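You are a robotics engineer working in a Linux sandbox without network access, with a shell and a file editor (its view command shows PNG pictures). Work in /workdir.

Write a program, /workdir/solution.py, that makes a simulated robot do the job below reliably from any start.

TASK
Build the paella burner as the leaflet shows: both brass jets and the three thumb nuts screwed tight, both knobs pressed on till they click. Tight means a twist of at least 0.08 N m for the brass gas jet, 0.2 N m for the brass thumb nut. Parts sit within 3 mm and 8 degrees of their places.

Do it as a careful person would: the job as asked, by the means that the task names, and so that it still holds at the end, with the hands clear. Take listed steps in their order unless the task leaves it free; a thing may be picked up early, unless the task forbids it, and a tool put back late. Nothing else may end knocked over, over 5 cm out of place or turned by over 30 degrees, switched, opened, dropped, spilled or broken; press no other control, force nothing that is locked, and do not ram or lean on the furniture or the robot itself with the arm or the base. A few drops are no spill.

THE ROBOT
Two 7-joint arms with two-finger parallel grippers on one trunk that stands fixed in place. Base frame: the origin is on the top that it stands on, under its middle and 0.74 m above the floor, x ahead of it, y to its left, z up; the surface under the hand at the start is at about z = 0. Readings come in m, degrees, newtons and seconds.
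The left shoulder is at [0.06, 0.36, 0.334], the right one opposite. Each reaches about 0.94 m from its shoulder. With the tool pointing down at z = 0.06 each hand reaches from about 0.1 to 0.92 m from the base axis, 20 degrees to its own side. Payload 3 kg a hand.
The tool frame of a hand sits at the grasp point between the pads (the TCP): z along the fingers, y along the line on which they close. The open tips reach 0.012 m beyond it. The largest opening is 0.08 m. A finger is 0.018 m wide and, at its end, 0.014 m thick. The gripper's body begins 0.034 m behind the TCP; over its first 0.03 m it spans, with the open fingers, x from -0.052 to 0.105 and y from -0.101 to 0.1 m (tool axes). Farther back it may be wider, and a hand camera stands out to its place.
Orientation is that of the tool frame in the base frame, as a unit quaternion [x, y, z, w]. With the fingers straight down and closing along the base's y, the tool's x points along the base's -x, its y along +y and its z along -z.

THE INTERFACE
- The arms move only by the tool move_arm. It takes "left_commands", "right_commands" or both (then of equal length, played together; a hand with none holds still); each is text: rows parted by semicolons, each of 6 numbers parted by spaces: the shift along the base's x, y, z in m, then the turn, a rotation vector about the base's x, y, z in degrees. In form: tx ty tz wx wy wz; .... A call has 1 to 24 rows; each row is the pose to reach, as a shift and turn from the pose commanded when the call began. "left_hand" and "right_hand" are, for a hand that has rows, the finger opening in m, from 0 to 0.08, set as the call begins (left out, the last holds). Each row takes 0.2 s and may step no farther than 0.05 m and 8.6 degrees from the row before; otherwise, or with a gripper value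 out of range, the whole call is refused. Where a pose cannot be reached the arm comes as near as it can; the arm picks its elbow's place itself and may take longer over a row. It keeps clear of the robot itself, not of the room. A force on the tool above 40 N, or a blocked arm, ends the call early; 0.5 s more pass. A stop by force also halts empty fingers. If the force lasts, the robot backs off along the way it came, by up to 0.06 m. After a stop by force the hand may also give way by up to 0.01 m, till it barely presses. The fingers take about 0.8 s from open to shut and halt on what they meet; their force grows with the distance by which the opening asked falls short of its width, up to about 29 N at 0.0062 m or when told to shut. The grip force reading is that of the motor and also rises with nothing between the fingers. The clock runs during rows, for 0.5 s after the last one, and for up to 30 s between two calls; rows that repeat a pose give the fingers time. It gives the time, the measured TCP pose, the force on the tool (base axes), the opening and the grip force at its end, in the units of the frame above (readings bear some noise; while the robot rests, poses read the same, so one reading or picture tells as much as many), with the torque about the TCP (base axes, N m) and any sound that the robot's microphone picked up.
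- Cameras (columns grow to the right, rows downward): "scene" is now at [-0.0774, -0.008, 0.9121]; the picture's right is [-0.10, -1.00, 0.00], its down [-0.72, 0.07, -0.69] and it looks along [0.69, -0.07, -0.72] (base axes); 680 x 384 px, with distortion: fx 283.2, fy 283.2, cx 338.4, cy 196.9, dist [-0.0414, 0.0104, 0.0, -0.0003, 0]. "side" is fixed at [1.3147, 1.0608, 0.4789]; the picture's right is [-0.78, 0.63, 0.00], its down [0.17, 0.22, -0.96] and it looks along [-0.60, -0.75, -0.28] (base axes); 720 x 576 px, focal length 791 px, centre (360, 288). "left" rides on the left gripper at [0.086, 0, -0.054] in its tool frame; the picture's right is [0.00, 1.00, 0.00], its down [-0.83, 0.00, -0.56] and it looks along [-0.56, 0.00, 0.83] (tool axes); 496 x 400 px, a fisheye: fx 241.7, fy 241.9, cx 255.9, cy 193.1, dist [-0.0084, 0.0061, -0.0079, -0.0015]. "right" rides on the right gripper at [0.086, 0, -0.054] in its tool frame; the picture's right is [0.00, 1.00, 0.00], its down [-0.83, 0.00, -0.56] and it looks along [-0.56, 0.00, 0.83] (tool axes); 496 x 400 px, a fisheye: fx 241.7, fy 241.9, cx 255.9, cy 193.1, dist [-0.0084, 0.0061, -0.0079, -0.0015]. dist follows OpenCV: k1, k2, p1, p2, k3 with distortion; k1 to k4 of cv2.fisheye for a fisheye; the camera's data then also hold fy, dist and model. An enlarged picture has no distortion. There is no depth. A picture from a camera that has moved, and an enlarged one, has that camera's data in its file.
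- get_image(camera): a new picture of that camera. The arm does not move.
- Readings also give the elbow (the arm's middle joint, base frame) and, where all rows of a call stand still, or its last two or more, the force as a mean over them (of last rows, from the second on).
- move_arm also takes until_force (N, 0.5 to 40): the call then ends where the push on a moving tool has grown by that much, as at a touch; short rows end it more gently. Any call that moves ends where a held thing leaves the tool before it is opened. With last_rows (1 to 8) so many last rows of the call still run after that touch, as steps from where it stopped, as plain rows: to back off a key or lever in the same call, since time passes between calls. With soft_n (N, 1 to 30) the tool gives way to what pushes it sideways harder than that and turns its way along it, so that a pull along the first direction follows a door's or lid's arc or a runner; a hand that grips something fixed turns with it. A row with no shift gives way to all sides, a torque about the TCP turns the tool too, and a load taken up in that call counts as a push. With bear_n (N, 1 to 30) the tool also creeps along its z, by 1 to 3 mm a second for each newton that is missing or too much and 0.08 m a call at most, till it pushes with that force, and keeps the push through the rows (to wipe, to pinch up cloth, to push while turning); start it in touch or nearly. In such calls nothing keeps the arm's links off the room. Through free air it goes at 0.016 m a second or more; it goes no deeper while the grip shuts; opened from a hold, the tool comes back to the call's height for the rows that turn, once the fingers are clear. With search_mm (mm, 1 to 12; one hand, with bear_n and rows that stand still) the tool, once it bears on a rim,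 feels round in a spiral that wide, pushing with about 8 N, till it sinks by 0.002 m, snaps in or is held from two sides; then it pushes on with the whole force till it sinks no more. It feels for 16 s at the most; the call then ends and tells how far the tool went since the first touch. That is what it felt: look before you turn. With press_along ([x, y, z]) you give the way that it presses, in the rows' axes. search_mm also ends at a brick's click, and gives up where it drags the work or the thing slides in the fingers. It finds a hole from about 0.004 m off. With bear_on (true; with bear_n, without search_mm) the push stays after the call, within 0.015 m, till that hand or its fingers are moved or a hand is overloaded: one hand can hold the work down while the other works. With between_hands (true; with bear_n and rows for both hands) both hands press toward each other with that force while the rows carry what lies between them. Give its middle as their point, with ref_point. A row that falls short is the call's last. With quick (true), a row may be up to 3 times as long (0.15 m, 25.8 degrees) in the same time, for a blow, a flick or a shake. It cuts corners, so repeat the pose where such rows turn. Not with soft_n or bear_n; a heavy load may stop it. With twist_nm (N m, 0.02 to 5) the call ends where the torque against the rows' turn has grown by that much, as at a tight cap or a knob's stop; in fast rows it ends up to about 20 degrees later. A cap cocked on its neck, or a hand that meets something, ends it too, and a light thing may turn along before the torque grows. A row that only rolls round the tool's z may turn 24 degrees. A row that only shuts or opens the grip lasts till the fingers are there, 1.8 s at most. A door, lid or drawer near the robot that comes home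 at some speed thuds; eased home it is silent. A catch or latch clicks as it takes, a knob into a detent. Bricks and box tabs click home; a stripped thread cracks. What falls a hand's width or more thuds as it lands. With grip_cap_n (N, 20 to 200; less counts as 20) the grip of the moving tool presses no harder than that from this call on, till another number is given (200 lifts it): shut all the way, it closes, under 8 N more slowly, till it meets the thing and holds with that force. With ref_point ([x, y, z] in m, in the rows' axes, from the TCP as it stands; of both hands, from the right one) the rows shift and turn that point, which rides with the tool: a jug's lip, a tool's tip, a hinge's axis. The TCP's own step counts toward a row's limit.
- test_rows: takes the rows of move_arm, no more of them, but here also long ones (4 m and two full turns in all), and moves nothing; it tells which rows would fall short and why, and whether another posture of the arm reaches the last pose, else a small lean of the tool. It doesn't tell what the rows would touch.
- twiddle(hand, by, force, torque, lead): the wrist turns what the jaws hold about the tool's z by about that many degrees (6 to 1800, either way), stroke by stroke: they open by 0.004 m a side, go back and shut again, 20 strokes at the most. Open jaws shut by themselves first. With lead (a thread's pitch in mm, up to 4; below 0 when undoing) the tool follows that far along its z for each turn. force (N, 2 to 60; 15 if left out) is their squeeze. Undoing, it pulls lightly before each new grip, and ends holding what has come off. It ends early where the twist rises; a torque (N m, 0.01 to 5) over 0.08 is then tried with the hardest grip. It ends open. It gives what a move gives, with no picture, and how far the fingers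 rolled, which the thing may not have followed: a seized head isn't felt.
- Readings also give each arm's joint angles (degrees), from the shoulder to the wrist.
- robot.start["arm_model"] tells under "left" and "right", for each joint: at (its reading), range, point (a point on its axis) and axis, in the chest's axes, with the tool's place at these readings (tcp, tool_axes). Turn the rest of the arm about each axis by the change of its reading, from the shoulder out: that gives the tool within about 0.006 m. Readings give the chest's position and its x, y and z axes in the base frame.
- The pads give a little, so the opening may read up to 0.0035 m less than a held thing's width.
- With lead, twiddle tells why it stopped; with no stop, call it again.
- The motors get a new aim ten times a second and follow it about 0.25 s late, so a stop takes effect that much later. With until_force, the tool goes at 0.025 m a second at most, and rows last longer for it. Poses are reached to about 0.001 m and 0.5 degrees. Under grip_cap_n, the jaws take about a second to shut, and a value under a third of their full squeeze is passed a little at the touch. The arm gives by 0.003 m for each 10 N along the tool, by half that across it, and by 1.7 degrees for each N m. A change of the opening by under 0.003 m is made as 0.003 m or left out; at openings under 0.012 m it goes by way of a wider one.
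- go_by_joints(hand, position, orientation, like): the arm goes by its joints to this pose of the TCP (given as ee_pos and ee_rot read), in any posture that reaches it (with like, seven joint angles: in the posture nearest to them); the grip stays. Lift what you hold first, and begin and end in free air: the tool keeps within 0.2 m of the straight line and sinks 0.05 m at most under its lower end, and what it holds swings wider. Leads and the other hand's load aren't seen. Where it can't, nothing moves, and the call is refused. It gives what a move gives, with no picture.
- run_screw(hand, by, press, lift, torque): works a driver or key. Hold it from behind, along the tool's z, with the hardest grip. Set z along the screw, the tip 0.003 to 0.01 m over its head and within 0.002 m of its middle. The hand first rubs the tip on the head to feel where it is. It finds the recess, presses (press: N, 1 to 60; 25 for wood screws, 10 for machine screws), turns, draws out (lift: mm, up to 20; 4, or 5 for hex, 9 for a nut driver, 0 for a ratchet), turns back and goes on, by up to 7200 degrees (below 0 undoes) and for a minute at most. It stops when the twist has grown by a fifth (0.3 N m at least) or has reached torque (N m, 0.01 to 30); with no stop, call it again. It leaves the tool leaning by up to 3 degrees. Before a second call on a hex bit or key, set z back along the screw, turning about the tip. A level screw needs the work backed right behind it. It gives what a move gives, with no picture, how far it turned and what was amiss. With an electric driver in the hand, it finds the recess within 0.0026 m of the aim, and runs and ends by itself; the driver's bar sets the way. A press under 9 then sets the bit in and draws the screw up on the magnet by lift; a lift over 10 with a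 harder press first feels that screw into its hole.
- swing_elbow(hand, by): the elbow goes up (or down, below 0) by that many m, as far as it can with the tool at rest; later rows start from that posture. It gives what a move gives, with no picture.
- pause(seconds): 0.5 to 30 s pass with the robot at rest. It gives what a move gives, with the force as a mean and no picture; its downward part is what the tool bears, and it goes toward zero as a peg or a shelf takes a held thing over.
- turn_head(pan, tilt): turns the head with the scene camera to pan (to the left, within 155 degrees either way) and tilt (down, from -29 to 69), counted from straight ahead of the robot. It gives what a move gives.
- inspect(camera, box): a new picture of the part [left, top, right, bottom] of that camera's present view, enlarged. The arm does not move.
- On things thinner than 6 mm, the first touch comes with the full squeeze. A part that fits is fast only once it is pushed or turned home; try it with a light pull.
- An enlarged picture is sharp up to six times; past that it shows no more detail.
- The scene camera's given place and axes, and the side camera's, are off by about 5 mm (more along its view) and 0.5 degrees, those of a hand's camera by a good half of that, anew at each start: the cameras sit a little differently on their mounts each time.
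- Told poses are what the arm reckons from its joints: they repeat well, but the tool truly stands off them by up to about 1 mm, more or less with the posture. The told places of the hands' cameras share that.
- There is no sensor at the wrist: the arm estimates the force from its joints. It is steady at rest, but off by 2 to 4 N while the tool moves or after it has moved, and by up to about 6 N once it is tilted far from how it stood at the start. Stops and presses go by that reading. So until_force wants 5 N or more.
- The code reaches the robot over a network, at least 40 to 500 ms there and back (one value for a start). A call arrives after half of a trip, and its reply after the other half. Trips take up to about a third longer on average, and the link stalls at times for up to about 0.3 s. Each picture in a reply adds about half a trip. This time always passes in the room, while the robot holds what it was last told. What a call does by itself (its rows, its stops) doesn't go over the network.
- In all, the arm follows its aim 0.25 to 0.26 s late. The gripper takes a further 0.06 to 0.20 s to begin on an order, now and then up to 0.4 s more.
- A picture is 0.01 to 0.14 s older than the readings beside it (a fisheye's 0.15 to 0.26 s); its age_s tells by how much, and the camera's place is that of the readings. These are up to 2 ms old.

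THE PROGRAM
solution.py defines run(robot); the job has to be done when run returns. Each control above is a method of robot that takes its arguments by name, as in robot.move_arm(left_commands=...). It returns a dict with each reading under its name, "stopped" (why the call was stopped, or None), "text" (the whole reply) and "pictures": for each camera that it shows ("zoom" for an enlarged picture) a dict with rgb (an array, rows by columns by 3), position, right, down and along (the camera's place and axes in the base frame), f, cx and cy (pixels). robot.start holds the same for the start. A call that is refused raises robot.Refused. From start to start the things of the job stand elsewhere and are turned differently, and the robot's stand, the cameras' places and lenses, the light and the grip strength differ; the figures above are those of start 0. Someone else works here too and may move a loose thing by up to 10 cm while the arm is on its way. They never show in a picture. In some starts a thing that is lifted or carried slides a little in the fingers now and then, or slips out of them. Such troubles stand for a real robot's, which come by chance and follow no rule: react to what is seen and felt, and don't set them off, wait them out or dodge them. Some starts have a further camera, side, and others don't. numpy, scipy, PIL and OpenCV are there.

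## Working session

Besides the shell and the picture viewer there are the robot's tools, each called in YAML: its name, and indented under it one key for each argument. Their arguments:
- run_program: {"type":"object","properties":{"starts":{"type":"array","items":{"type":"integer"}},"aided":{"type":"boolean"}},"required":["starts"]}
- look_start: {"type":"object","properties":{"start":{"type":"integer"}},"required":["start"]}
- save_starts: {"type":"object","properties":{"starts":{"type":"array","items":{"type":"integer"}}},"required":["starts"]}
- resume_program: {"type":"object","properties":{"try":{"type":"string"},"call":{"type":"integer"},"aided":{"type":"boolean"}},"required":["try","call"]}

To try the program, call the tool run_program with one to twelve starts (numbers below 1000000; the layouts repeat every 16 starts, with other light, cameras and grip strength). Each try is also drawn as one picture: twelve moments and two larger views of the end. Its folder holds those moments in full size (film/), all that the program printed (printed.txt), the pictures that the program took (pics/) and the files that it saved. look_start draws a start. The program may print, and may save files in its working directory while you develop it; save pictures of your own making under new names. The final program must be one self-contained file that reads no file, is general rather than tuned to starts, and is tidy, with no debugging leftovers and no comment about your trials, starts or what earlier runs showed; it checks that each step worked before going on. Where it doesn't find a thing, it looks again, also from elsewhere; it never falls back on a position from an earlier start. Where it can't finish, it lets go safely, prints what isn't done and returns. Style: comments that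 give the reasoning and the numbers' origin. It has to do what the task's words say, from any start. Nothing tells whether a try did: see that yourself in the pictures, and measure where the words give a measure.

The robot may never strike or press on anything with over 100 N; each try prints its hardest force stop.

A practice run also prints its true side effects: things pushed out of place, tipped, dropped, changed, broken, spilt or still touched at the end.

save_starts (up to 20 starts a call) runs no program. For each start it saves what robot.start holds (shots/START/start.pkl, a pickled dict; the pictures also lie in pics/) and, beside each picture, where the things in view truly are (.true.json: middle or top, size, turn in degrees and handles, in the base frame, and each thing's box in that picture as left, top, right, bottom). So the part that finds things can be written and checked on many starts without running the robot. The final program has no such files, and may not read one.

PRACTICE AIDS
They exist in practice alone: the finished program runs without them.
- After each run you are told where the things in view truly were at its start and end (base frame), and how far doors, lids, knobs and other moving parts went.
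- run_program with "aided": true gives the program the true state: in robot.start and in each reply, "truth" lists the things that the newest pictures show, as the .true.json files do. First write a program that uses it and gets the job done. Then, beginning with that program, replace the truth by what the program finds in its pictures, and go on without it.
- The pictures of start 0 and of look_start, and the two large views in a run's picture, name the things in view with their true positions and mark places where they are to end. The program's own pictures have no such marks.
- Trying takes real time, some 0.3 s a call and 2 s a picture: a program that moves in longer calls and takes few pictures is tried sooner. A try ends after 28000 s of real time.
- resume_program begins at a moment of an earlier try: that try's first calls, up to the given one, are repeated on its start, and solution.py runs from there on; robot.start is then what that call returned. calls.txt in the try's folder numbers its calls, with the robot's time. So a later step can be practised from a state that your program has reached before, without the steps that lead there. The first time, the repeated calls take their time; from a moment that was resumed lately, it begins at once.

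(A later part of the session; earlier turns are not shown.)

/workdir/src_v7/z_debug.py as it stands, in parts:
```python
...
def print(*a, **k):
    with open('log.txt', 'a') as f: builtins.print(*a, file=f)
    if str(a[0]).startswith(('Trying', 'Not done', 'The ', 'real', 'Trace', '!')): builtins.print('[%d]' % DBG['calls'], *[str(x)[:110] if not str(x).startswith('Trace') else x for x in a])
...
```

run_program:
  starts: [42,43,44,45,46,47,48,49,50,51,52,53]
  aided: false

```text
start 42: the program ran to its end; ended at 1411 s after 807 calls; force stops 0; side effects: none; picture: runs/047_start42/film.png
truly, at the start (base frame, m): paella burner base middle [0.543, -0.078, 0.045], turned 89.0 degrees; air collar middle [0.657, -0.36, 0.022], turned 90.0 degrees; small burner ring middle [0.506, -0.386, 0.019], turned -30.0 degrees; air collar middle [0.657, -0.295, 0.022], turned 90.0 degrees; large burner ring middle [0.506, -0.384, 0.019], turned 30.0 degrees; iron pan rest middle [0.6, 0.182, 0.022], turned 92.0 degrees; wind guard middle [0.541, 0.201, 0.039], turned 92.0 degrees; iron pan rest middle [0.597, 0.304, 0.022], turned 92.0 degrees; wind guard middle [0.486, 0.2, 0.039], turned 92.0 degrees; iron pan rest middle [0.66, 0.183, 0.022], turned 92.0 degrees; wind guard middle [0.431, 0.198, 0.039], turned 92.0 degrees; brass gas jet middle [0.657, -0.475, 0.014], turned 90.0 degrees; red gas knob middle [0.658, 0.272, 0.015], turned 92.0 degrees; brass gas jet middle [0.657, -0.42, 0.014], turned 90.0 degrees; red gas knob middle [0.656, 0.334, 0.015], turned 92.0 degrees; brass thumb nut middle [0.542, 0.331, 0.012], turned 92.0 degrees
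truly, at the end (base frame, m): paella burner base middle [0.542, -0.078, 0.045], turned 89.0 degrees; air collar middle [0.55, -0.098, 0.028], turned -180.0 degrees; small burner ring middle [0.519, -0.078, 0.05], turned -31.0 degrees; air collar middle [0.592, -0.034, 0.028], turned 180.0 degrees; large burner ring middle [0.518, -0.076, 0.05], turned 29.0 degrees; iron pan rest middle [0.563, 0.003, 0.083], turned 59.0 degrees; wind guard middle [0.637, -0.08, 0.045], turned -91.0 degrees; iron pan rest middle [0.561, -0.159, 0.083], turned -61.0 degrees; wind guard middle [0.453, -0.181, 0.045], turned 149.0 degrees; iron pan rest middle [0.423, -0.076, 0.083], turned 179.0 degrees; wind guard middle [0.457, 0.028, 0.045], turned 29.0 degrees; brass gas jet middle [0.55, -0.098, 0.027], turned 81.0 degrees; red gas knob middle [0.689, -0.115, 0.047], turned 51.0 degrees; brass gas jet middle [0.592, -0.034, 0.027], turned -122.0 degrees; red gas knob middle [0.69, -0.045, 0.047], turned 92.0 degrees; brass thumb nut middle [0.578, 0.028, 0.085], turned 131.0 degrees
Fitted: jet, 0.6 mm from its place.
Fitted: jet, 0.4 mm from its place.
Fitted: air collar, 0.2 mm from its place.
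Fitted: air collar, 0.3 mm from its place.
Fitted: small ring, 0.8 mm from its place.
Fitted: large ring, 0.5 mm from its place.
Trying again: the pan rest is no longer where it was seen.
Fitted: pan rest, 1.4 mm from its place.
Fitted: pan rest, 1.2 mm from its place.
Fitted: pan rest, 1.1 mm from its place.
Fitted: thumb nut, 0.8 mm from its place.
Fitted: thumb nut, 0.4 mm from its place.
Fitted: thumb nut, 0.4 mm from its place.
Fitted: wind guard, 0.7 mm from its place.
Fitted: wind guard, 0.6 mm from its place.
Fitted: wind guard, 0.7 mm from its place.
Fitted: knob, 0.2 mm from its place.
Fitted: knob, 0.5 mm from its place.
The burner is built.

start 43: the program ran to its end; ended at 1415 s after 773 calls; force stops 0; side effects: none; picture: runs/047_start43/film.png
truly, at the start (base frame, m): paella burner base middle [0.525, -0.075, 0.045], turned 90.0 degrees; air collar middle [0.657, -0.36, 0.022], turned 90.0 degrees; small burner ring middle [0.506, -0.386, 0.019], turned -30.0 degrees; air collar middle [0.657, -0.295, 0.022], turned 90.0 degrees; large burner ring middle [0.506, -0.384, 0.019], turned 30.0 degrees; iron pan rest middle [0.58, 0.188, 0.022], turned 92.0 degrees; wind guard middle [0.521, 0.206, 0.039], turned 92.0 degrees; iron pan rest middle [0.575, 0.31, 0.022], turned 92.0 degrees; wind guard middle [0.466, 0.204, 0.039], turned 92.0 degrees; iron pan rest middle [0.64, 0.19, 0.022], turned 92.0 degrees; wind guard middle [0.411, 0.202, 0.039], turned 92.0 degrees; brass gas jet middle [0.657, -0.475, 0.014], turned 90.0 degrees; red gas knob middle [0.636, 0.279, 0.015], turned 92.0 degrees; brass gas jet middle [0.657, -0.42, 0.014], turned 90.0 degrees; red gas knob middle [0.633, 0.341, 0.015], turned 92.0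 degrees; brass thumb nut middle [0.519, 0.337, 0.012], turned 92.0 degrees
truly, at the end (base frame, m): paella burner base middle [0.524, -0.076, 0.045], turned 90.0 degrees; air collar middle [0.532, -0.096, 0.028], turned -173.0 degrees; small burner ring middle [0.5, -0.077, 0.05], turned -30.0 degrees; air collar middle [0.574, -0.032, 0.028], turned -180.0 degrees; large burner ring middle [0.499, -0.074, 0.05], turned 30.0 degrees; iron pan rest middle [0.404, -0.075, 0.083], turned -180.0 degrees; wind guard middle [0.619, -0.076, 0.045], turned -90.0 degrees; iron pan rest middle [0.544, 0.005, 0.083], turned 60.0 degrees; wind guard middle [0.436, -0.18, 0.045], turned 150.0 degrees; iron pan rest middle [0.543, -0.156, 0.083], turned -60.0 degrees; wind guard middle [0.437, 0.029, 0.045], turned 30.0 degrees; brass gas jet middle [0.532, -0.096, 0.027], turned 81.0 degrees; red gas knob middle [0.671, -0.111, 0.047], turned 82.0 degrees; brass gas jet middle [0.573, -0.032, 0.027], turned -121.0 degrees; red gas knob middle [0.671, -0.041, 0.047], turned 72.0 degrees; brass thumb nut middle [0.558, 0.03, 0.085], turned 132.0 degrees
Fitted: jet, 0.6 mm from its place.
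Fitted: jet, 0.3 mm from its place.
Fitted: air collar, 0.3 mm from its place.
Fitted: air collar, 0.6 mm from its place.
Fitted: small ring, 0.7 mm from its place.
Fitted: large ring, 0.8 mm from its place.
Fitted: pan rest, 1.0 mm from its place.
Fitted: pan rest, 1.0 mm from its place.
Fitted: pan rest, 0.5 mm from its place.
Fitted: thumb nut, 0.4 mm from its place.
Fitted: thumb nut, 0.3 mm from its place.
Fitted: thumb nut, 0.4 mm from its place.
Fitted: wind guard, 0.6 mm from its place.
Fitted: wind guard, 0.4 mm from its place.
Fitted: wind guard, 0.3 mm from its place.
Fitted: knob, 0.5 mm from its place.
Fitted: knob, 0.2 mm from its place.
The burner is built.

start 44: the program ran to its end; ended at 1384 s after 809 calls; force stops 0; side effects: none; picture: runs/047_start44/film.png
truly, at the start (base frame, m): paella burner base middle [0.534, -0.13, 0.045], turned 91.0 degrees; air collar middle [0.657, -0.41, 0.022], turned 90.0 degrees; small burner ring middle [0.506, -0.436, 0.019], turned -30.0 degrees; air collar middle [0.657, -0.345, 0.022], turned 90.0 degrees; large burner ring middle [0.506, -0.434, 0.019], turned 30.0 degrees; iron pan rest middle [0.6, 0.143, 0.022], turned 92.0 degrees; wind guard middle [0.541, 0.162, 0.039], turned 92.0 degrees; iron pan rest middle [0.595, 0.265, 0.022], turned 92.0 degrees; wind guard middle [0.486, 0.159, 0.039], turned 92.0 degrees; iron pan rest middle [0.66, 0.145, 0.022], turned 92.0 degrees; wind guard middle [0.431, 0.157, 0.039], turned 92.0 degrees; brass gas jet middle [0.657, -0.525, 0.014], turned 90.0 degrees; red gas knob middle [0.656, 0.234, 0.015], turned 92.0 degrees; brass gas jet middle [0.657, -0.47, 0.014], turned 90.0 degrees; red gas knob middle [0.654, 0.296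, 0.015], turned 92.0 degrees; brass thumb nut middle [0.54, 0.292, 0.012], turned 92.0 degrees
truly, at the end (base frame, m): paella burner base middle [0.534, -0.13, 0.045], turned 90.0 degrees; air collar middle [0.542, -0.15, 0.028], turned -180.0 degrees; small burner ring middle [0.51, -0.132, 0.05], turned -29.0 degrees; air collar middle [0.583, -0.086, 0.028], turned 180.0 degrees; large burner ring middle [0.51, -0.129, 0.05], turned 30.0 degrees; iron pan rest middle [0.413, -0.131, 0.083], turned -179.0 degrees; wind guard middle [0.628, -0.13, 0.045], turned -90.0 degrees; iron pan rest middle [0.553, -0.05, 0.083], turned 61.0 degrees; wind guard middle [0.446, -0.236, 0.045], turned 151.0 degrees; iron pan rest middle [0.554, -0.21, 0.083], turned -59.0 degrees; wind guard middle [0.446, -0.026, 0.045], turned 30.0 degrees; brass gas jet middle [0.541, -0.15, 0.027], turned 90.0 degrees; red gas knob middle [0.681, -0.164, 0.047], turned 42.0 degrees; brass gas jet middle [0.582, -0.085, 0.027], turned -121.0 degrees; red gas knob middle [0.68, -0.094, 0.047], turned 92.0 degrees; brass thumb nut middle [0.567, -0.024, 0.085], turned 128.0 degrees
Fitted: jet, 0.5 mm from its place.
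Fitted: jet, 1.4 mm from its place.
Fitted: air collar, 0.7 mm from its place.
Fitted: air collar, 0.3 mm from its place.
Trying again: the right hand was stopped: stopped in row 4 (right hand): the held thing left the tool; the commanded pose is now the measured one.
Fitted: small ring, 0.7 mm from its place.
Fitted: large ring, 0.8 mm from its place.
Fitted: pan rest, 1.4 mm from its place.
Fitted: pan rest, 1.3 mm from its place.
Fitted: pan rest, 0.8 mm from its place.
Fitted: thumb nut, 0.8 mm from its place.
Fitted: thumb nut, 0.4 mm from its place.
Fitted: thumb nut, 0.4 mm from its place.
Fitted: wind guard, 0.7 mm from its place.
Fitted: wind guard, 0.9 mm from its place.
Fitted: wind guard, 0.8 mm from its place.
Fitted: knob, 0.2 mm from its place.
Fitted: knob, 0.5 mm from its place.
The burner is built.

start 45: the program ran to its end; ended at 1501 s after 768 calls; force stops 0; side effects: none; picture: runs/047_start45/film.png
truly, at the start (base frame, m): paella burner base middle [0.521, 0.024, 0.045], turned 88.0 degrees; air collar middle [0.657, -0.26, 0.022], turned 90.0 degrees; small burner ring middle [0.506, -0.286, 0.019], turned -30.0 degrees; air collar middle [0.657, -0.195, 0.022], turned 90.0 degrees; large burner ring middle [0.506, -0.283, 0.019], turned 30.0 degrees; iron pan rest middle [0.597, 0.276, 0.022], turned 90.0 degrees; wind guard middle [0.539, 0.297, 0.039], turned 90.0 degrees; iron pan rest middle [0.597, 0.398, 0.022], turned 90.0 degrees; wind guard middle [0.484, 0.297, 0.039], turned 90.0 degrees; iron pan rest middle [0.657, 0.276, 0.022], turned 90.0 degrees; wind guard middle [0.429, 0.297, 0.039], turned 90.0 degrees; brass gas jet middle [0.657, -0.375, 0.014], turned 90.0 degrees; red gas knob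 middle [0.657, 0.365, 0.015], turned 90.0 degrees; brass gas jet middle [0.657, -0.32, 0.014], turned 90.0 degrees; red gas knob middle [0.657, 0.427, 0.015], turned 90.0 degrees; brass thumb nut middle [0.543, 0.427, 0.012], turned 90.0 degrees
truly, at the end (base frame, m): paella burner base middle [0.521, 0.024, 0.045], turned 89.0 degrees; air collar middle [0.571, 0.067, 0.028], turned 180.0 degrees; small burner ring middle [0.496, 0.023, 0.05], turned -31.0 degrees; air collar middle [0.528, 0.004, 0.028], turned 92.0 degrees; large burner ring middle [0.496, 0.026, 0.05], turned 29.0 degrees; iron pan rest middle [0.401, 0.026, 0.083], turned 178.0 degrees; wind guard middle [0.615, 0.021, 0.045], turned -91.0 degrees; iron pan rest middle [0.542, 0.103, 0.083], turned 59.0 degrees; wind guard middle [0.436, 0.131, 0.045], turned 29.0 degrees; iron pan rest middle [0.538, -0.057, 0.083], turned -61.0 degrees; wind guard middle [0.43, -0.08, 0.045], turned 149.0 degrees; brass gas jet middle [0.528, 0.003, 0.027], turned 80.0 degrees; red gas knob middle [0.668, 0.055, 0.047], turned 70.0 degrees; brass gas jet middle [0.571, 0.066, 0.027], turned 161.0 degrees; red gas knob middle [0.667, -0.015, 0.047], turned 30.0 degrees; brass thumb nut middle [0.557, 0.128, 0.085], turned -86.0 degrees
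Fitted: jet, 0.3 mm from its place.
Fitted: jet, 0.3 mm from its place.
Fitted: air collar, 0.7 mm from its place.
Fitted: air collar, 1.1 mm from its place.
Fitted: small ring, 0.4 mm from its place.
Fitted: large ring, 0.5 mm from its place.
Fitted: pan rest, 1.1 mm from its place.
Fitted: pan rest, 1.3 mm from its place.
Fitted: pan rest, 0.6 mm from its place.
Fitted: thumb nut, 0.6 mm from its place.
Fitted: thumb nut, 0.4 mm from its place.
Fitted: thumb nut, 0.4 mm from its place.
Fitted: wind guard, 0.6 mm from its place.
Fitted: wind guard, 0.4 mm from its place.
Fitted: wind guard, 0.8 mm from its place.
Fitted: knob, 0.4 mm from its place.
Fitted: knob, 0.2 mm from its place.
The burner is built.

start 46: the program ran to its end; ended at 1448 s after 799 calls; force stops 0; side effects: none; picture: runs/047_start46/film.png
truly, at the start (base frame, m): paella burner base middle [0.529, -0.077, 0.045], turned 92.0 degrees; air collar middle [0.657, -0.36, 0.022], turned 90.0 degrees; small burner ring middle [0.506, -0.386, 0.019], turned -30.0 degrees; air collar middle [0.657, -0.295, 0.022], turned 90.0 degrees; large burner ring middle [0.506, -0.383, 0.019], turned 30.0 degrees; iron pan rest middle [0.581, 0.197, 0.022], turned 93.0 degrees; wind guard middle [0.522, 0.215, 0.039], turned 93.0 degrees; iron pan rest middle [0.574, 0.319, 0.022], turned 93.0 degrees; wind guard middle [0.467, 0.212, 0.039], turned 93.0 degrees; iron pan rest middle [0.641, 0.201, 0.022], turned 93.0 degrees; wind guard middle [0.412, 0.209, 0.039], turned 93.0 degrees; brass gas jet middle [0.657, -0.475, 0.014], turned 90.0 degrees; red gas knob middle [0.636, 0.289, 0.015], turned 93.0 degrees; brass gas jet middle [0.657, -0.42, 0.014], turned 90.0 degrees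; red gas knob middle [0.632, 0.351, 0.015], turned 93.0 degrees; brass thumb nut middle [0.519, 0.345, 0.012], turned 93.0 degrees
truly, at the end (base frame, m): paella burner base middle [0.528, -0.077, 0.045], turned 92.0 degrees; air collar middle [0.536, -0.096, 0.028], turned -180.0 degrees; small burner ring middle [0.504, -0.079, 0.05], turned -28.0 degrees; air collar middle [0.576, -0.031, 0.028], turned 176.0 degrees; large burner ring middle [0.504, -0.075, 0.05], turned 32.0 degrees; iron pan rest middle [0.408, -0.08, 0.083], turned -178.0 degrees; wind guard middle [0.623, -0.074, 0.045], turned -88.0 degrees; iron pan rest middle [0.545, 0.005, 0.083], turned 62.0 degrees; wind guard middle [0.445, -0.184, 0.045], turned 152.0 degrees; iron pan rest middle [0.551, -0.156, 0.083], turned -58.0 degrees; wind guard middle [0.437, 0.025, 0.045], turned 32.0 degrees; brass gas jet middle [0.537, -0.096, 0.027], turned 80.0 degrees; red gas knob middle [0.676, -0.106, 0.047], turned 80.0 degrees; brass gas jet middle [0.576, -0.031, 0.027], turned -121.0 degrees; red gas knob middle [0.674, -0.036, 0.047], turned 73.0 degrees; brass thumb nut middle [0.559, 0.03, 0.085], turned 138.0 degrees
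Fitted: jet, 0.6 mm from its place.
Fitted: jet, 0.4 mm from its place.
Fitted: air collar, 0.3 mm from its place.
Fitted: air collar, 0.5 mm from its place.
Fitted: small ring, 0.4 mm from its place.
Fitted: large ring, 0.4 mm from its place.
Fitted: pan rest, 2.1 mm from its place.
Fitted: pan rest, 2.1 mm from its place.
Fitted: pan rest, 0.9 mm from its place.
Fitted: thumb nut, 1.2 mm from its place.
Fitted: thumb nut, 0.5 mm from its place.
Fitted: thumb nut, 1.3 mm from its place.
Fitted: wind guard, 0.7 mm from its place.
Fitted: wind guard, 0.3 mm from its place.
Fitted: wind guard, 1.5 mm from its place.
Fitted: knob, 0.6 mm from its place.
Fitted: knob, 0.7 mm from its place.
The burner is built.

start 47: the program ran to its end; ended at 1360 s after 790 calls; force stops 0; side effects: none; picture: runs/047_start47/film.png
truly, at the start (base frame, m): paella burner base middle [0.554, -0.078, 0.045], turned 89.0 degrees; air collar middle [0.657, -0.36, 0.022], turned 90.0 degrees; small burner ring middle [0.506, -0.386, 0.019], turned -30.0 degrees; air collar middle [0.657, -0.295, 0.022], turned 90.0 degrees; large burner ring middle [0.506, -0.383, 0.019], turned 30.0 degrees; iron pan rest middle [0.589, 0.194, 0.022], turned 91.0 degrees; wind guard middle [0.531, 0.214, 0.039], turned 91.0 degrees; iron pan rest middle [0.588, 0.316, 0.022], turned 91.0 degrees; wind guard middle [0.476, 0.213, 0.039], turned 91.0 degrees; iron pan rest middle [0.649, 0.195, 0.022], turned 91.0 degrees; wind guard middle [0.421, 0.213, 0.039], turned 91.0 degrees; brass gas jet middle [0.657, -0.475, 0.014], turned 90.0 degrees; red gas knob middle [0.648, 0.284, 0.015], turned 91.0 degrees; brass gas jet middle [0.657, -0.42, 0.014], turned 90.0 degrees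; red gas knob middle [0.647, 0.346, 0.015], turned 91.0 degrees; brass thumb nut middle [0.533, 0.344, 0.012], turned 91.0 degrees
truly, at the end (base frame, m): paella burner base middle [0.553, -0.078, 0.045], turned 89.0 degrees; air collar middle [0.56, -0.098, 0.028], turned 180.0 degrees; small burner ring middle [0.528, -0.078, 0.05], turned -31.0 degrees; air collar middle [0.603, -0.035, 0.028], turned 180.0 degrees; large burner ring middle [0.529, -0.076, 0.05], turned 29.0 degrees; iron pan rest middle [0.433, -0.075, 0.083], turned 179.0 degrees; wind guard middle [0.647, -0.08, 0.045], turned -91.0 degrees; iron pan rest middle [0.574, 0.002, 0.083], turned 59.0 degrees; wind guard middle [0.463, -0.181, 0.045], turned 149.0 degrees; iron pan rest middle [0.571, -0.159, 0.083], turned -61.0 degrees; wind guard middle [0.467, 0.028, 0.045], turned 29.0 degrees; brass gas jet middle [0.56, -0.098, 0.027], turned 80.0 degrees; red gas knob middle [0.7, -0.046, 0.047], turned 100.0 degrees; brass gas jet middle [0.603, -0.035, 0.027], turned -122.0 degrees; red gas knob middle [0.699, -0.116, 0.047], turned 31.0 degrees; brass thumb nut middle [0.589, 0.027, 0.085], turned 123.0 degrees
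Fitted: jet, 0.5 mm from its place.
Fitted: jet, 0.2 mm from its place.
Fitted: air collar, 0.4 mm from its place.
Fitted: air collar, 0.5 mm from its place.
Fitted: small ring, 0.8 mm from its place.
Fitted: large ring, 0.5 mm from its place.
Fitted: pan rest, 1.5 mm from its place.
Fitted: pan rest, 1.3 mm from its place.
Fitted: pan rest, 0.7 mm from its place.
Fitted: thumb nut, 0.8 mm from its place.
Fitted: thumb nut, 0.5 mm from its place.
Fitted: thumb nut, 0.3 mm from its place.
Fitted: wind guard, 0.2 mm from its place.
Fitted: wind guard, 0.6 mm from its place.
Fitted: wind guard, 0.3 mm from its place.
Fitted: knob, 0.4 mm from its place.
Fitted: knob, 0.7 mm from its place.
The burner is built.

start 48: the program ran to its end; ended at 1608 s after 812 calls; force stops 0; side effects: none; picture: runs/047_start48/film.png
truly, at the start (base frame, m): paella burner base middle [0.536, 0.034, 0.045], turned 90.0 degrees; air collar middle [0.657, -0.26, 0.022], turned 90.0 degrees; small burner ring middle [0.506, -0.286, 0.019], turned -30.0 degrees; air collar middle [0.657, -0.195, 0.022], turned 90.0 degrees; large burner ring middle [0.506, -0.284, 0.019], turned 30.0 degrees; iron pan rest middle [0.575, 0.285, 0.022], turned 89.0 degrees; wind guard middle [0.517, 0.307, 0.039], turned 89.0 degrees; iron pan rest middle [0.577, 0.407, 0.022], turned 89.0 degrees; wind guard middle [0.462, 0.308, 0.039], turned 89.0 degrees; iron pan rest middle [0.635, 0.284, 0.022], turned 89.0 degrees; wind guard middle [0.407, 0.309, 0.039], turned 89.0 degrees; brass gas jet middle [0.657, -0.375, 0.014], turned 90.0 degrees; red gas knob middle [0.637, 0.373, 0.015], turned 89.0 degrees; brass gas jet middle [0.657, -0.32, 0.014], turned 90.0 degrees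; red gas knob middle [0.638, 0.435, 0.015], turned 89.0 degrees; brass thumb nut middle [0.524, 0.437, 0.012], turned 89.0 degrees
truly, at the end (base frame, m): paella burner base middle [0.536, 0.033, 0.045], turned 90.0 degrees; air collar middle [0.586, 0.077, 0.028], turned 180.0 degrees; small burner ring middle [0.512, 0.031, 0.05], turned -30.0 degrees; air collar middle [0.544, 0.013, 0.028], turned 91.0 degrees; large burner ring middle [0.512, 0.034, 0.05], turned 30.0 degrees; iron pan rest middle [0.556, 0.113, 0.083], turned 60.0 degrees; wind guard middle [0.631, 0.033, 0.045], turned -90.0 degrees; iron pan rest middle [0.556, -0.048, 0.083], turned -60.0 degrees; wind guard middle [0.449, 0.138, 0.045], turned 30.0 degrees; iron pan rest middle [0.417, 0.033, 0.083], turned -180.0 degrees; wind guard middle [0.448, -0.072, 0.045], turned 150.0 degrees; brass gas jet middle [0.544, 0.013, 0.027], turned 80.0 degrees; red gas knob middle [0.683, 0.068, 0.047], turned 69.0 degrees; brass gas jet middle [0.585, 0.077, 0.027], turned 162.0 degrees; red gas knob middle [0.683, -0.002, 0.047], turned 30.0 degrees; brass thumb nut middle [0.57, 0.139, 0.085], turned -92.0 degrees
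Fitted: jet, 0.3 mm from its place.
Fitted: jet, 0.3 mm from its place.
Fitted: air collar, 0.4 mm from its place.
Fitted: air collar, 0.2 mm from its place.
Fitted: small ring, 0.2 mm from its place.
Fitted: large ring, 0.5 mm from its place.
Trying again: the pan rest is no longer where it was seen.
Fitted: pan rest, 1.2 mm from its place.
Fitted: pan rest, 1.3 mm from its place.
Fitted: pan rest, 0.6 mm from its place.
Fitted: thumb nut, 1.1 mm from its place.
Fitted: thumb nut, 0.5 mm from its place.
Fitted: thumb nut, 0.5 mm from its place.
Fitted: wind guard, 1.0 mm from its place.
Fitted: wind guard, 0.5 mm from its place.
Fitted: wind guard, 0.9 mm from its place.
Fitted: knob, 0.5 mm from its place.
Fitted: knob, 0.4 mm from its place.
The burner is built.

start 49: the program ran to its end; ended at 1542 s after 783 calls; force stops 0; side effects: none; picture: runs/047_start49/film.png
truly, at the start (base frame, m): paella burner base middle [0.525, -0.075, 0.045], turned 90.0 degrees; air collar middle [0.657, -0.36, 0.022], turned 90.0 degrees; small burner ring middle [0.506, -0.386, 0.019], turned -30.0 degrees; air collar middle [0.657, -0.295, 0.022], turned 90.0 degrees; large burner ring middle [0.506, -0.384, 0.019], turned 30.0 degrees; iron pan rest middle [0.599, 0.178, 0.022], turned 90.0 degrees; wind guard middle [0.541, 0.199, 0.039], turned 90.0 degrees; iron pan rest middle [0.599, 0.3, 0.022], turned 90.0 degrees; wind guard middle [0.486, 0.199, 0.039], turned 90.0 degrees; iron pan rest middle [0.659, 0.178, 0.022], turned 90.0 degrees; wind guard middle [0.431, 0.199, 0.039], turned 90.0 degrees; brass gas jet middle [0.657, -0.475, 0.014], turned 90.0 degrees; red gas knob middle [0.659, 0.267, 0.015], turned 90.0 degrees;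 brass gas jet middle [0.657, -0.42, 0.014], turned 90.0 degrees; red gas knob middle [0.659, 0.329, 0.015], turned 90.0 degrees; brass thumb nut middle [0.545, 0.329, 0.012], turned 90.0 degrees
truly, at the end (base frame, m): paella burner base middle [0.525, -0.075, 0.045], turned 90.0 degrees; air collar middle [0.533, -0.095, 0.028], turned 180.0 degrees; small burner ring middle [0.501, -0.076, 0.05], turned -30.0 degrees; air collar middle [0.574, -0.031, 0.028], turned 180.0 degrees; large burner ring middle [0.501, -0.074, 0.05], turned 30.0 degrees; iron pan rest middle [0.404, -0.075, 0.083], turned 180.0 degrees; wind guard middle [0.619, -0.076, 0.045], turned -90.0 degrees; iron pan rest middle [0.544, -0.156, 0.083], turned -60.0 degrees; wind guard middle [0.437, -0.18, 0.045], turned 150.0 degrees; iron pan rest middle [0.545, 0.005, 0.083], turned 60.0 degrees; wind guard middle [0.438, 0.03, 0.045], turned 30.0 degrees; brass gas jet middle [0.532, -0.095, 0.027], turned 80.0 degrees; red gas knob middle [0.672, -0.11, 0.047], turned 80.0 degrees; brass gas jet middle [0.574, -0.031, 0.027], turned -120.0 degrees; red gas knob middle [0.672, -0.04, 0.047], turned 69.0 degrees; brass thumb nut middle [0.559, 0.031, 0.085], turned 130.0 degrees
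Fitted: jet, 0.6 mm from its place.
Fitted: jet, 0.4 mm from its place.
Fitted: air collar, 0.5 mm from its place.
Fitted: air collar, 0.4 mm from its place.
Fitted: small ring, 0.8 mm from its place.
Fitted: large ring, 0.5 mm from its place.
Trying again: the pan rest is no longer where it was seen.
Fitted: pan rest, 1.4 mm from its place.
Fitted: pan rest, 1.5 mm from its place.
Fitted: pan rest, 1.1 mm from its place.
Fitted: thumb nut, 0.4 mm from its place.
Fitted: thumb nut, 0.4 mm from its place.
Fitted: thumb nut, 0.4 mm from its place.
Fitted: wind guard, 0.5 mm from its place.
Fitted: wind guard, 0.8 mm from its place.
Fitted: wind guard, 0.6 mm from its place.
Fitted: knob, 0.5 mm from its place.
Fitted: knob, 0.5 mm from its place.
The burner is built.

start 50: the program ran to its end; ended at 1342 s after 792 calls; force stops 0; side effects: none; picture: runs/047_start50/film.png
truly, at the start (base frame, m): paella burner base middle [0.561, 0.027, 0.045], turned 90.0 degrees; air collar middle [0.657, -0.26, 0.022], turned 90.0 degrees; small burner ring middle [0.506, -0.286, 0.019], turned -30.0 degrees; air collar middle [0.657, -0.195, 0.022], turned 90.0 degrees; large burner ring middle [0.506, -0.284, 0.019], turned 30.0 degrees; iron pan rest middle [0.597, 0.276, 0.022], turned 90.0 degrees; wind guard middle [0.539, 0.297, 0.039], turned 90.0 degrees; iron pan rest middle [0.597, 0.398, 0.022], turned 90.0 degrees; wind guard middle [0.484, 0.297, 0.039], turned 90.0 degrees; iron pan rest middle [0.657, 0.276, 0.022], turned 90.0 degrees; wind guard middle [0.429, 0.297, 0.039], turned 90.0 degrees; brass gas jet middle [0.657, -0.375, 0.014], turned 90.0 degrees; red gas knob middle [0.657, 0.365, 0.015], turned 90.0 degrees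; brass gas jet middle [0.657, -0.32, 0.014], turned 90.0 degrees; red gas knob middle [0.657, 0.427, 0.015], turned 90.0 degrees; brass thumb nut middle [0.543, 0.427, 0.012], turned 90.0 degrees
truly, at the end (base frame, m): paella burner base middle [0.56, 0.027, 0.045], turned 90.0 degrees; air collar middle [0.609, 0.071, 0.028], turned 180.0 degrees; small burner ring middle [0.536, 0.025, 0.05], turned -30.0 degrees; air collar middle [0.568, 0.007, 0.028], turned 90.0 degrees; large burner ring middle [0.536, 0.028, 0.05], turned 31.0 degrees; iron pan rest middle [0.44, 0.026, 0.083], turned -179.0 degrees; wind guard middle [0.654, 0.027, 0.045], turned -90.0 degrees; iron pan rest middle [0.578, 0.107, 0.083], turned 60.0 degrees; wind guard middle [0.472, 0.131, 0.045], turned 30.0 degrees; iron pan rest middle [0.58, -0.054, 0.083], turned -59.0 degrees; wind guard middle [0.473, -0.078, 0.045], turned 150.0 degrees; brass gas jet middle [0.568, 0.007, 0.027], turned 80.0 degrees; red gas knob middle [0.707, 0.063, 0.047], turned 70.0 degrees; brass gas jet middle [0.609, 0.071, 0.027], turned 160.0 degrees; red gas knob middle [0.707, -0.007, 0.047], turned 30.0 degrees; brass thumb nut middle [0.593, 0.133, 0.085], turned -92.0 degrees
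Fitted: jet, 0.3 mm from its place.
Fitted: jet, 0.5 mm from its place.
Fitted: air collar, 0.3 mm from its place.
Fitted: air collar, 0.7 mm from its place.
Fitted: small ring, 0.5 mm from its place.
Fitted: large ring, 0.6 mm from its place.
Fitted: pan rest, 1.2 mm from its place.
Fitted: pan rest, 0.9 mm from its place.
Fitted: pan rest, 0.6 mm from its place.
Fitted: thumb nut, 1.3 mm from its place.
Fitted: thumb nut, 0.8 mm from its place.
Trying again: the thumb nut is no longer where it was seen.
Fitted: thumb nut, 0.5 mm from its place.
Fitted: wind guard, 0.9 mm from its place.
Fitted: wind guard, 0.3 mm from its place.
Fitted: wind guard, 0.5 mm from its place.
Fitted: knob, 0.3 mm from its place.
Fitted: knob, 0.5 mm from its place.
The burner is built.

start 51: the program ran to its end; ended at 1472 s after 790 calls; force stops 0; side effects: none; picture: runs/047_start51/film.png
truly, at the start (base frame, m): paella burner base middle [0.548, -0.074, 0.045], turned 90.0 degrees; air collar middle [0.657, -0.36, 0.022], turned 90.0 degrees; small burner ring middle [0.506, -0.386, 0.019], turned -30.0 degrees; air collar middle [0.657, -0.295, 0.022], turned 90.0 degrees; large burner ring middle [0.506, -0.383, 0.019], turned 30.0 degrees; iron pan rest middle [0.597, 0.176, 0.022], turned 90.0 degrees; wind guard middle [0.539, 0.197, 0.039], turned 90.0 degrees; iron pan rest middle [0.597, 0.298, 0.022], turned 90.0 degrees; wind guard middle [0.484, 0.197, 0.039], turned 90.0 degrees; iron pan rest middle [0.657, 0.176, 0.022], turned 90.0 degrees; wind guard middle [0.429, 0.197, 0.039], turned 90.0 degrees; brass gas jet middle [0.657, -0.475, 0.014], turned 90.0 degrees; red gas knob middle [0.657, 0.265, 0.015], turned 90.0 degrees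; brass gas jet middle [0.657, -0.42, 0.014], turned 90.0 degrees; red gas knob middle [0.657, 0.327, 0.015], turned 90.0 degrees; brass thumb nut middle [0.543, 0.327, 0.012], turned 90.0 degrees
truly, at the end (base frame, m): paella burner base middle [0.547, -0.074, 0.045], turned 90.0 degrees; air collar middle [0.556, -0.094, 0.028], turned -180.0 degrees; small burner ring middle [0.523, -0.075, 0.05], turned -30.0 degrees; air collar middle [0.597, -0.029, 0.028], turned 180.0 degrees; large burner ring middle [0.524, -0.072, 0.05], turned 30.0 degrees; iron pan rest middle [0.428, -0.074, 0.083], turned -180.0 degrees; wind guard middle [0.642, -0.074, 0.045], turned -90.0 degrees; iron pan rest middle [0.566, 0.007, 0.083], turned 60.0 degrees; wind guard middle [0.46, -0.178, 0.045], turned 150.0 degrees; iron pan rest middle [0.567, -0.154, 0.083], turned -60.0 degrees; wind guard middle [0.46, 0.031, 0.045], turned 30.0 degrees; brass gas jet middle [0.555, -0.094, 0.027], turned 81.0 degrees; red gas knob middle [0.694, -0.038, 0.047], turned 100.0 degrees; brass gas jet middle [0.596, -0.029, 0.027], turned -120.0 degrees; red gas knob middle [0.694, -0.108, 0.047], turned 40.0 degrees; brass thumb nut middle [0.581, 0.032, 0.085], turned 130.0 degrees
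Fitted: jet, 0.6 mm from its place.
Fitted: jet, 0.3 mm from its place.
Fitted: air collar, 0.9 mm from its place.
Fitted: air collar, 0.3 mm from its place.
Fitted: small ring, 0.3 mm from its place.
Fitted: large ring, 0.6 mm from its place.
Fitted: pan rest, 1.5 mm from its place.
Fitted: pan rest, 1.4 mm from its place.
Fitted: pan rest, 0.4 mm from its place.
Fitted: thumb nut, 0.3 mm from its place.
Fitted: thumb nut, 0.3 mm from its place.
Fitted: thumb nut, 0.5 mm from its place.
Fitted: wind guard, 0.7 mm from its place.
Fitted: wind guard, 0.7 mm from its place.
Fitted: wind guard, 0.7 mm from its place.
Fitted: knob, 0.3 mm from its place.
Fitted: knob, 0.3 mm from its place.
The burner is built.

start 52: the program ran to its end; ended at 1514 s after 817 calls; force stops 0; side effects: none; picture: runs/047_start52/film.png
truly, at the start (base frame, m): paella burner base middle [0.535, -0.07, 0.045], turned 90.0 degrees; air collar middle [0.657, -0.36, 0.022], turned 90.0 degrees; small burner ring middle [0.506, -0.386, 0.019], turned -30.0 degrees; air collar middle [0.657, -0.295, 0.022], turned 90.0 degrees; large burner ring middle [0.506, -0.384, 0.019], turned 30.0 degrees; iron pan rest middle [0.573, 0.182, 0.022], turned 91.0 degrees; wind guard middle [0.514, 0.202, 0.039], turned 91.0 degrees; iron pan rest middle [0.571, 0.304, 0.022], turned 91.0 degrees; wind guard middle [0.459, 0.201, 0.039], turned 91.0 degrees; iron pan rest middle [0.633, 0.182, 0.022], turned 91.0 degrees; wind guard middle [0.404, 0.201, 0.039], turned 91.0 degrees; brass gas jet middle [0.657, -0.475, 0.014], turned 90.0 degrees; red gas knob middle [0.632, 0.271, 0.015], turned 91.0 degrees; brass gas jet middle [0.657, -0.42, 0.014], turned 90.0 degrees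; red gas knob middle [0.631, 0.333, 0.015], turned 91.0 degrees; brass thumb nut middle [0.517, 0.332, 0.012], turned 91.0 degrees
truly, at the end (base frame, m): paella burner base middle [0.535, -0.07, 0.045], turned 90.0 degrees; air collar middle [0.543, -0.09, 0.028], turned 180.0 degrees; small burner ring middle [0.511, -0.071, 0.05], turned -30.0 degrees; air collar middle [0.585, -0.026, 0.028], turned -178.0 degrees; large burner ring middle [0.511, -0.067, 0.05], turned 30.0 degrees; iron pan rest middle [0.415, -0.069, 0.083], turned 180.0 degrees; wind guard middle [0.63, -0.071, 0.045], turned -90.0 degrees; iron pan rest middle [0.555, 0.01, 0.083], turned 60.0 degrees; wind guard middle [0.447, -0.174, 0.045], turned 150.0 degrees; iron pan rest middle [0.554, -0.15, 0.083], turned -60.0 degrees; wind guard middle [0.448, 0.035, 0.045], turned 30.0 degrees; brass gas jet middle [0.543, -0.09, 0.027], turned 80.0 degrees; red gas knob middle [0.682, -0.105, 0.047], turned 80.0 degrees; brass gas jet middle [0.584, -0.026, 0.027], turned -161.0 degrees; red gas knob middle [0.682, -0.035, 0.047], turned 71.0 degrees; brass thumb nut middle [0.569, 0.036, 0.085], turned 130.0 degrees
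Fitted: jet, 0.7 mm from its place.
Trying again: the jet is no longer where it was seen.
Fitted: jet, 0.2 mm from its place.
Fitted: air collar, 0.4 mm from its place.
Trying again: the right hand was stopped: stopped in row 4 (right hand): the held thing left the tool; the commanded pose is now the measured one.
Fitted: air collar, 0.6 mm from its place.
Fitted: small ring, 0.3 mm from its place.
Fitted: large ring, 0.9 mm from its place.
Fitted: pan rest, 1.2 mm from its place.
Fitted: pan rest, 0.6 mm from its place.
Fitted: pan rest, 0.8 mm from its place.
Fitted: thumb nut, 0.5 mm from its place.
Trying again: the left hand was stopped: stopped in row 4 (left hand): the held thing left the tool; the commanded pose is now the measured one.
Fitted: thumb nut, 0.3 mm from its place.
Fitted: thumb nut, 0.4 mm from its place.
Fitted: wind guard, 0.7 mm from its place.
Fitted: wind guard, 0.6 mm from its place.
Fitted: wind guard, 0.5 mm from its place.
Fitted: knob, 0.4 mm from its place.
Fitted: knob, 0.2 mm from its place.
The burner is built.

start 53: the program ran to its end; ended at 1574 s after 874 calls; force stops 0; side effects: none; picture: runs/047_start53/film.png
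truly, at the start (base frame, m): paella burner base middle [0.542, -0.075, 0.045], turned 93.0 degrees; air collar middle [0.657, -0.36, 0.022], turned 90.0 degrees; small burner ring middle [0.506, -0.386, 0.019], turned -30.0 degrees; air collar middle [0.657, -0.295, 0.022], turned 90.0 degrees; large burner ring middle [0.506, -0.384, 0.019], turned 30.0 degrees; iron pan rest middle [0.59, 0.189, 0.022], turned 91.0 degrees; wind guard middle [0.532, 0.209, 0.039], turned 91.0 degrees; iron pan rest middle [0.588, 0.311, 0.022], turned 91.0 degrees; wind guard middle [0.477, 0.208, 0.039], turned 91.0 degrees; iron pan rest middle [0.65, 0.19, 0.022], turned 91.0 degrees; wind guard middle [0.422, 0.207, 0.039], turned 91.0 degrees; brass gas jet middle [0.657, -0.475, 0.014], turned 90.0 degrees; red gas knob middle [0.648, 0.279, 0.015], turned 91.0 degrees; brass gas jet middle [0.657, -0.42, 0.014], turned 90.0 degrees; red gas knob middle [0.647, 0.341, 0.015], turned 91.0 degrees; brass thumb nut middle [0.533, 0.339, 0.012], turned 91.0 degrees
truly, at the end (base frame, m): paella burner base middle [0.541, -0.075, 0.045], turned 93.0 degrees; air collar middle [0.549, -0.094, 0.028], turned 180.0 degrees; small burner ring middle [0.517, -0.078, 0.05], turned -27.0 degrees; air collar middle [0.588, -0.028, 0.028], turned 175.0 degrees; large burner ring middle [0.517, -0.074, 0.05], turned 33.0 degrees; iron pan rest middle [0.42, -0.081, 0.083], turned -178.0 degrees; wind guard middle [0.635, -0.07, 0.045], turned -87.0 degrees; iron pan rest middle [0.556, 0.006, 0.083], turned 63.0 degrees; wind guard middle [0.458, -0.184, 0.045], turned 153.0 degrees; iron pan rest middle [0.564, -0.154, 0.083], turned -57.0 degrees; wind guard middle [0.449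, 0.025, 0.045], turned 33.0 degrees; brass gas jet middle [0.549, -0.094, 0.027], turned 84.0 degrees; red gas knob middle [0.689, -0.103, 0.047], turned 81.0 degrees; brass gas jet middle [0.588, -0.028, 0.027], turned 51.0 degrees; red gas knob middle [0.686, -0.033, 0.047], turned 71.0 degrees; brass thumb nut middle [0.569, 0.032, 0.085], turned 131.0 degrees
Fitted: jet, 0.6 mm from its place.
Trying again: the jet is no longer where it was seen.
Fitted: jet, 0.3 mm from its place.
Fitted: air collar, 0.2 mm from its place.
Fitted: air collar, 0.6 mm from its place.
Fitted: small ring, 0.8 mm from its place.
Trying again: the right hand was stopped: stopped in row 3 (right hand): the held thing left the tool; the commanded pose is now the measured one.
Fitted: large ring, 0.7 mm from its place.
Trying again: the left hand was stopped: stopped in row 1 (left hand): the held thing left the tool; the commanded pose is now the measured one.
Trying again: the left hand was stopped: stopped in row 4 (left hand): the held thing left the tool; the commanded pose is now the measured one.
Trying again: the pan rest is not seen in its place.
Trying again: the pan rest is not seen in its place.
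Fitted: pan rest, 1.1 mm from its place.
Fitted: pan rest, 1.0 mm from its place.
Fitted: pan rest, 0.9 mm from its place.
Fitted: thumb nut, 0.5 mm from its place.
Fitted: thumb nut, 0.7 mm from its place.
Fitted: thumb nut, 0.5 mm from its place.
Fitted: wind guard, 0.7 mm from its place.
Fitted: wind guard, 0.8 mm from its place.
Fitted: wind guard, 0.9 mm from its place.
Fitted: knob, 0.3 mm from its place.
Fitted: knob, 0.4 mm from its place.
The burner is built.
```

```bash
cd /workdir; cmp solution.py solution_v7_final.py && cmp solution.py runs/047_start53/solution.py && echo "solution.py = tested build"; ls runs/047_start53 runs/047_start53/film; python3 -c "
from PIL import Image
print(Image.open('runs/047_start53/film.png').size)"; grep -c "" runs/047_start53/printed.txt; for s in $(seq 42 53); do echo -n "$s: snaps "; grep -ci -E "snap|click" runs/047_start$s/calls.txt; done | tr '\n' ' '
```

```text
solution.py = tested build
runs/047_start53:
calls.txt
film
film.png
pics
printed.txt
solution.py

runs/047_start53/film:
00_0s.png
01_65s.png
02_114s.png
03_188s.png
04_260s.png
05_366s.png
06_502s.png
07_739s.png
08_963s.png
09_1188s.png
10_1389s.png
11_1574s.png
(1280, 1000)
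24
42: snaps 0 43: snaps 0 44: snaps 0 45: snaps 0 46: snaps 0 47: snaps 0 48: snaps 0 49: snaps 0 50: snaps 0 51: snaps 0 52: snaps 0 53: snaps 0 
```

View /workdir/runs/047_start53/film.png

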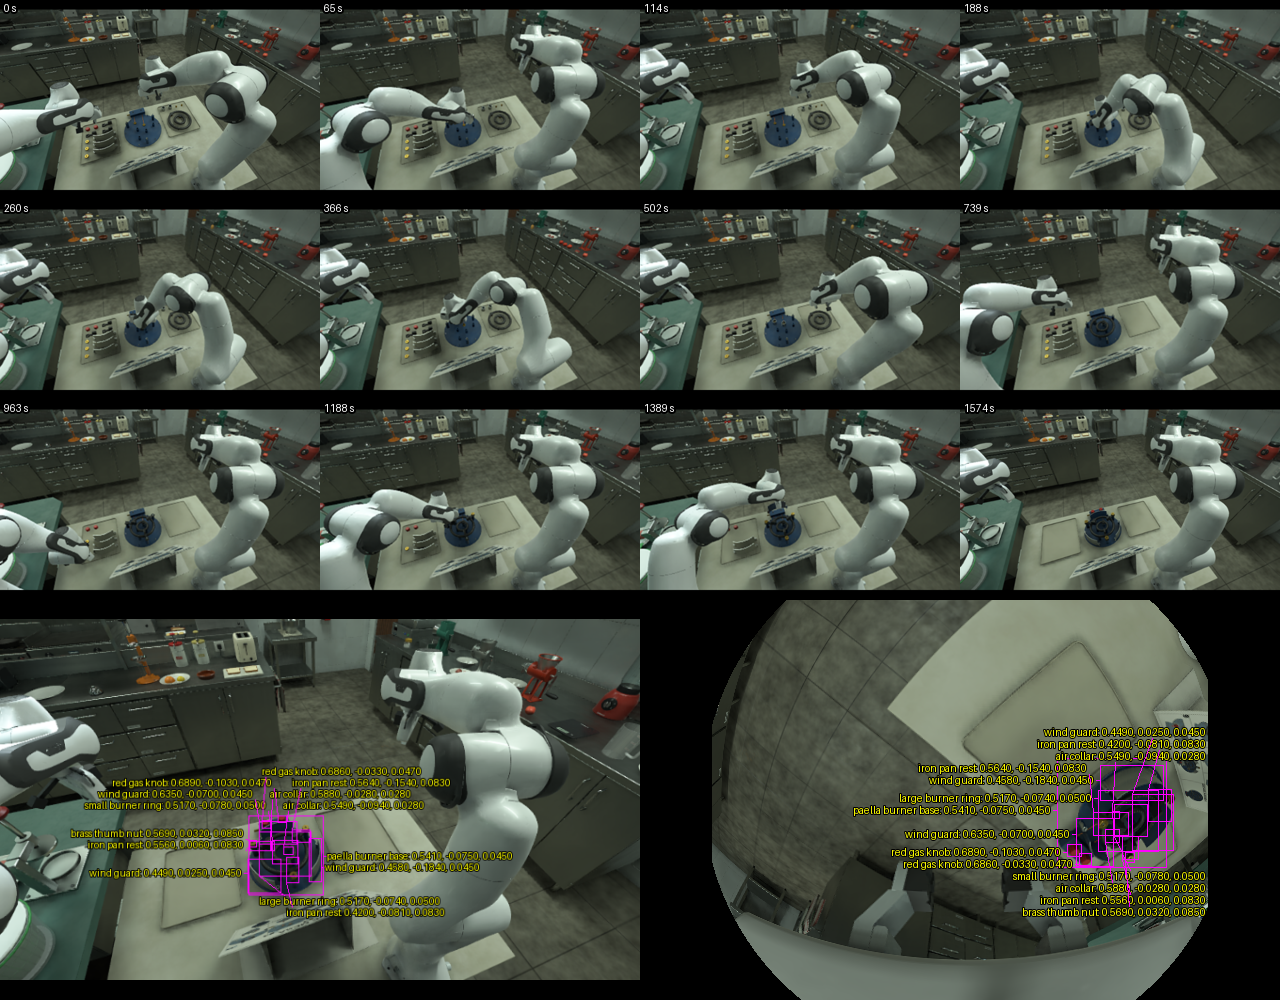

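```bash
cd /workdir; cat > dev/x22.py <<'E'
import glob, numpy as np
from PIL import Image, ImageDraw
W=Image.new('RGB',(1440,1080))
for k,s in enumerate(range(42,54)):
    im=Image.open(sorted(glob.glob('runs/047_start%d/film/11_*'%s))[0]).convert('RGB'); a=np.asarray(im).astype(float)+4
    h,w=a.shape[:2]; g=a/np.median(a[int(.55*h):int(.75*h),int(.3*w):int(.65*w)].reshape(-1,3),0)
    m=(g[...,2]>1.5*g[...,0]); m[:int(.45*h)]=0; m[int(.8*h):]=0; m[:,:int(.33*w)]=0; m[:,int(.67*w):]=0
    y,x=np.nonzero(m); cx,cy=np.median(x),np.median(y)-6; r=w*0.085
    c=im.crop((int(cx-r),int(cy-r),int(cx+r),int(cy+r))).resize((360,360),Image.LANCZOS)
    c=Image.fromarray((255*(np.asarray(c)/255)**0.7).astype(np.uint8)); ImageDraw.Draw(c).text((4,4),str(s),fill=(255,0,0)); W.paste(c,(k%4*360,k//4*360))
W.save('dev/ends047.png')
E
python3 dev/x22.py; awk 'length>100' solution.py | wc -l; grep -n -i -E "open\(|pickle|truth|DBG|trial|earlier run|start [0-9]|imwrite|\.save\(" solution.py; python3 -m pyflakes solution.py 2>&1 | head; grep -h "Trying" runs/047_start*/printed.txt | cut -c1-110 | sort | uniq -c; ls runs/047_start53/pics | tail -4
```

```text
0
python3.13: No module named pyflakes
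      2 Trying again: the jet is no longer where it was seen.
      1 Trying again: the left hand was stopped: stopped in row 1 (left hand): the held thing left the tool; the comma
      2 Trying again: the left hand was stopped: stopped in row 4 (left hand): the held thing left the tool; the comma
      3 Trying again: the pan rest is no longer where it was seen.
      2 Trying again: the pan rest is not seen in its place.
      1 Trying again: the right hand was stopped: stopped in row 3 (right hand): the held thing left the tool; the com
      2 Trying again: the right hand was stopped: stopped in row 4 (right hand): the held thing left the tool; the com
      1 Trying again: the thumb nut is no longer where it was seen.
929_zoom.json
929_zoom.png
930_zoom.json
930_zoom.png
```

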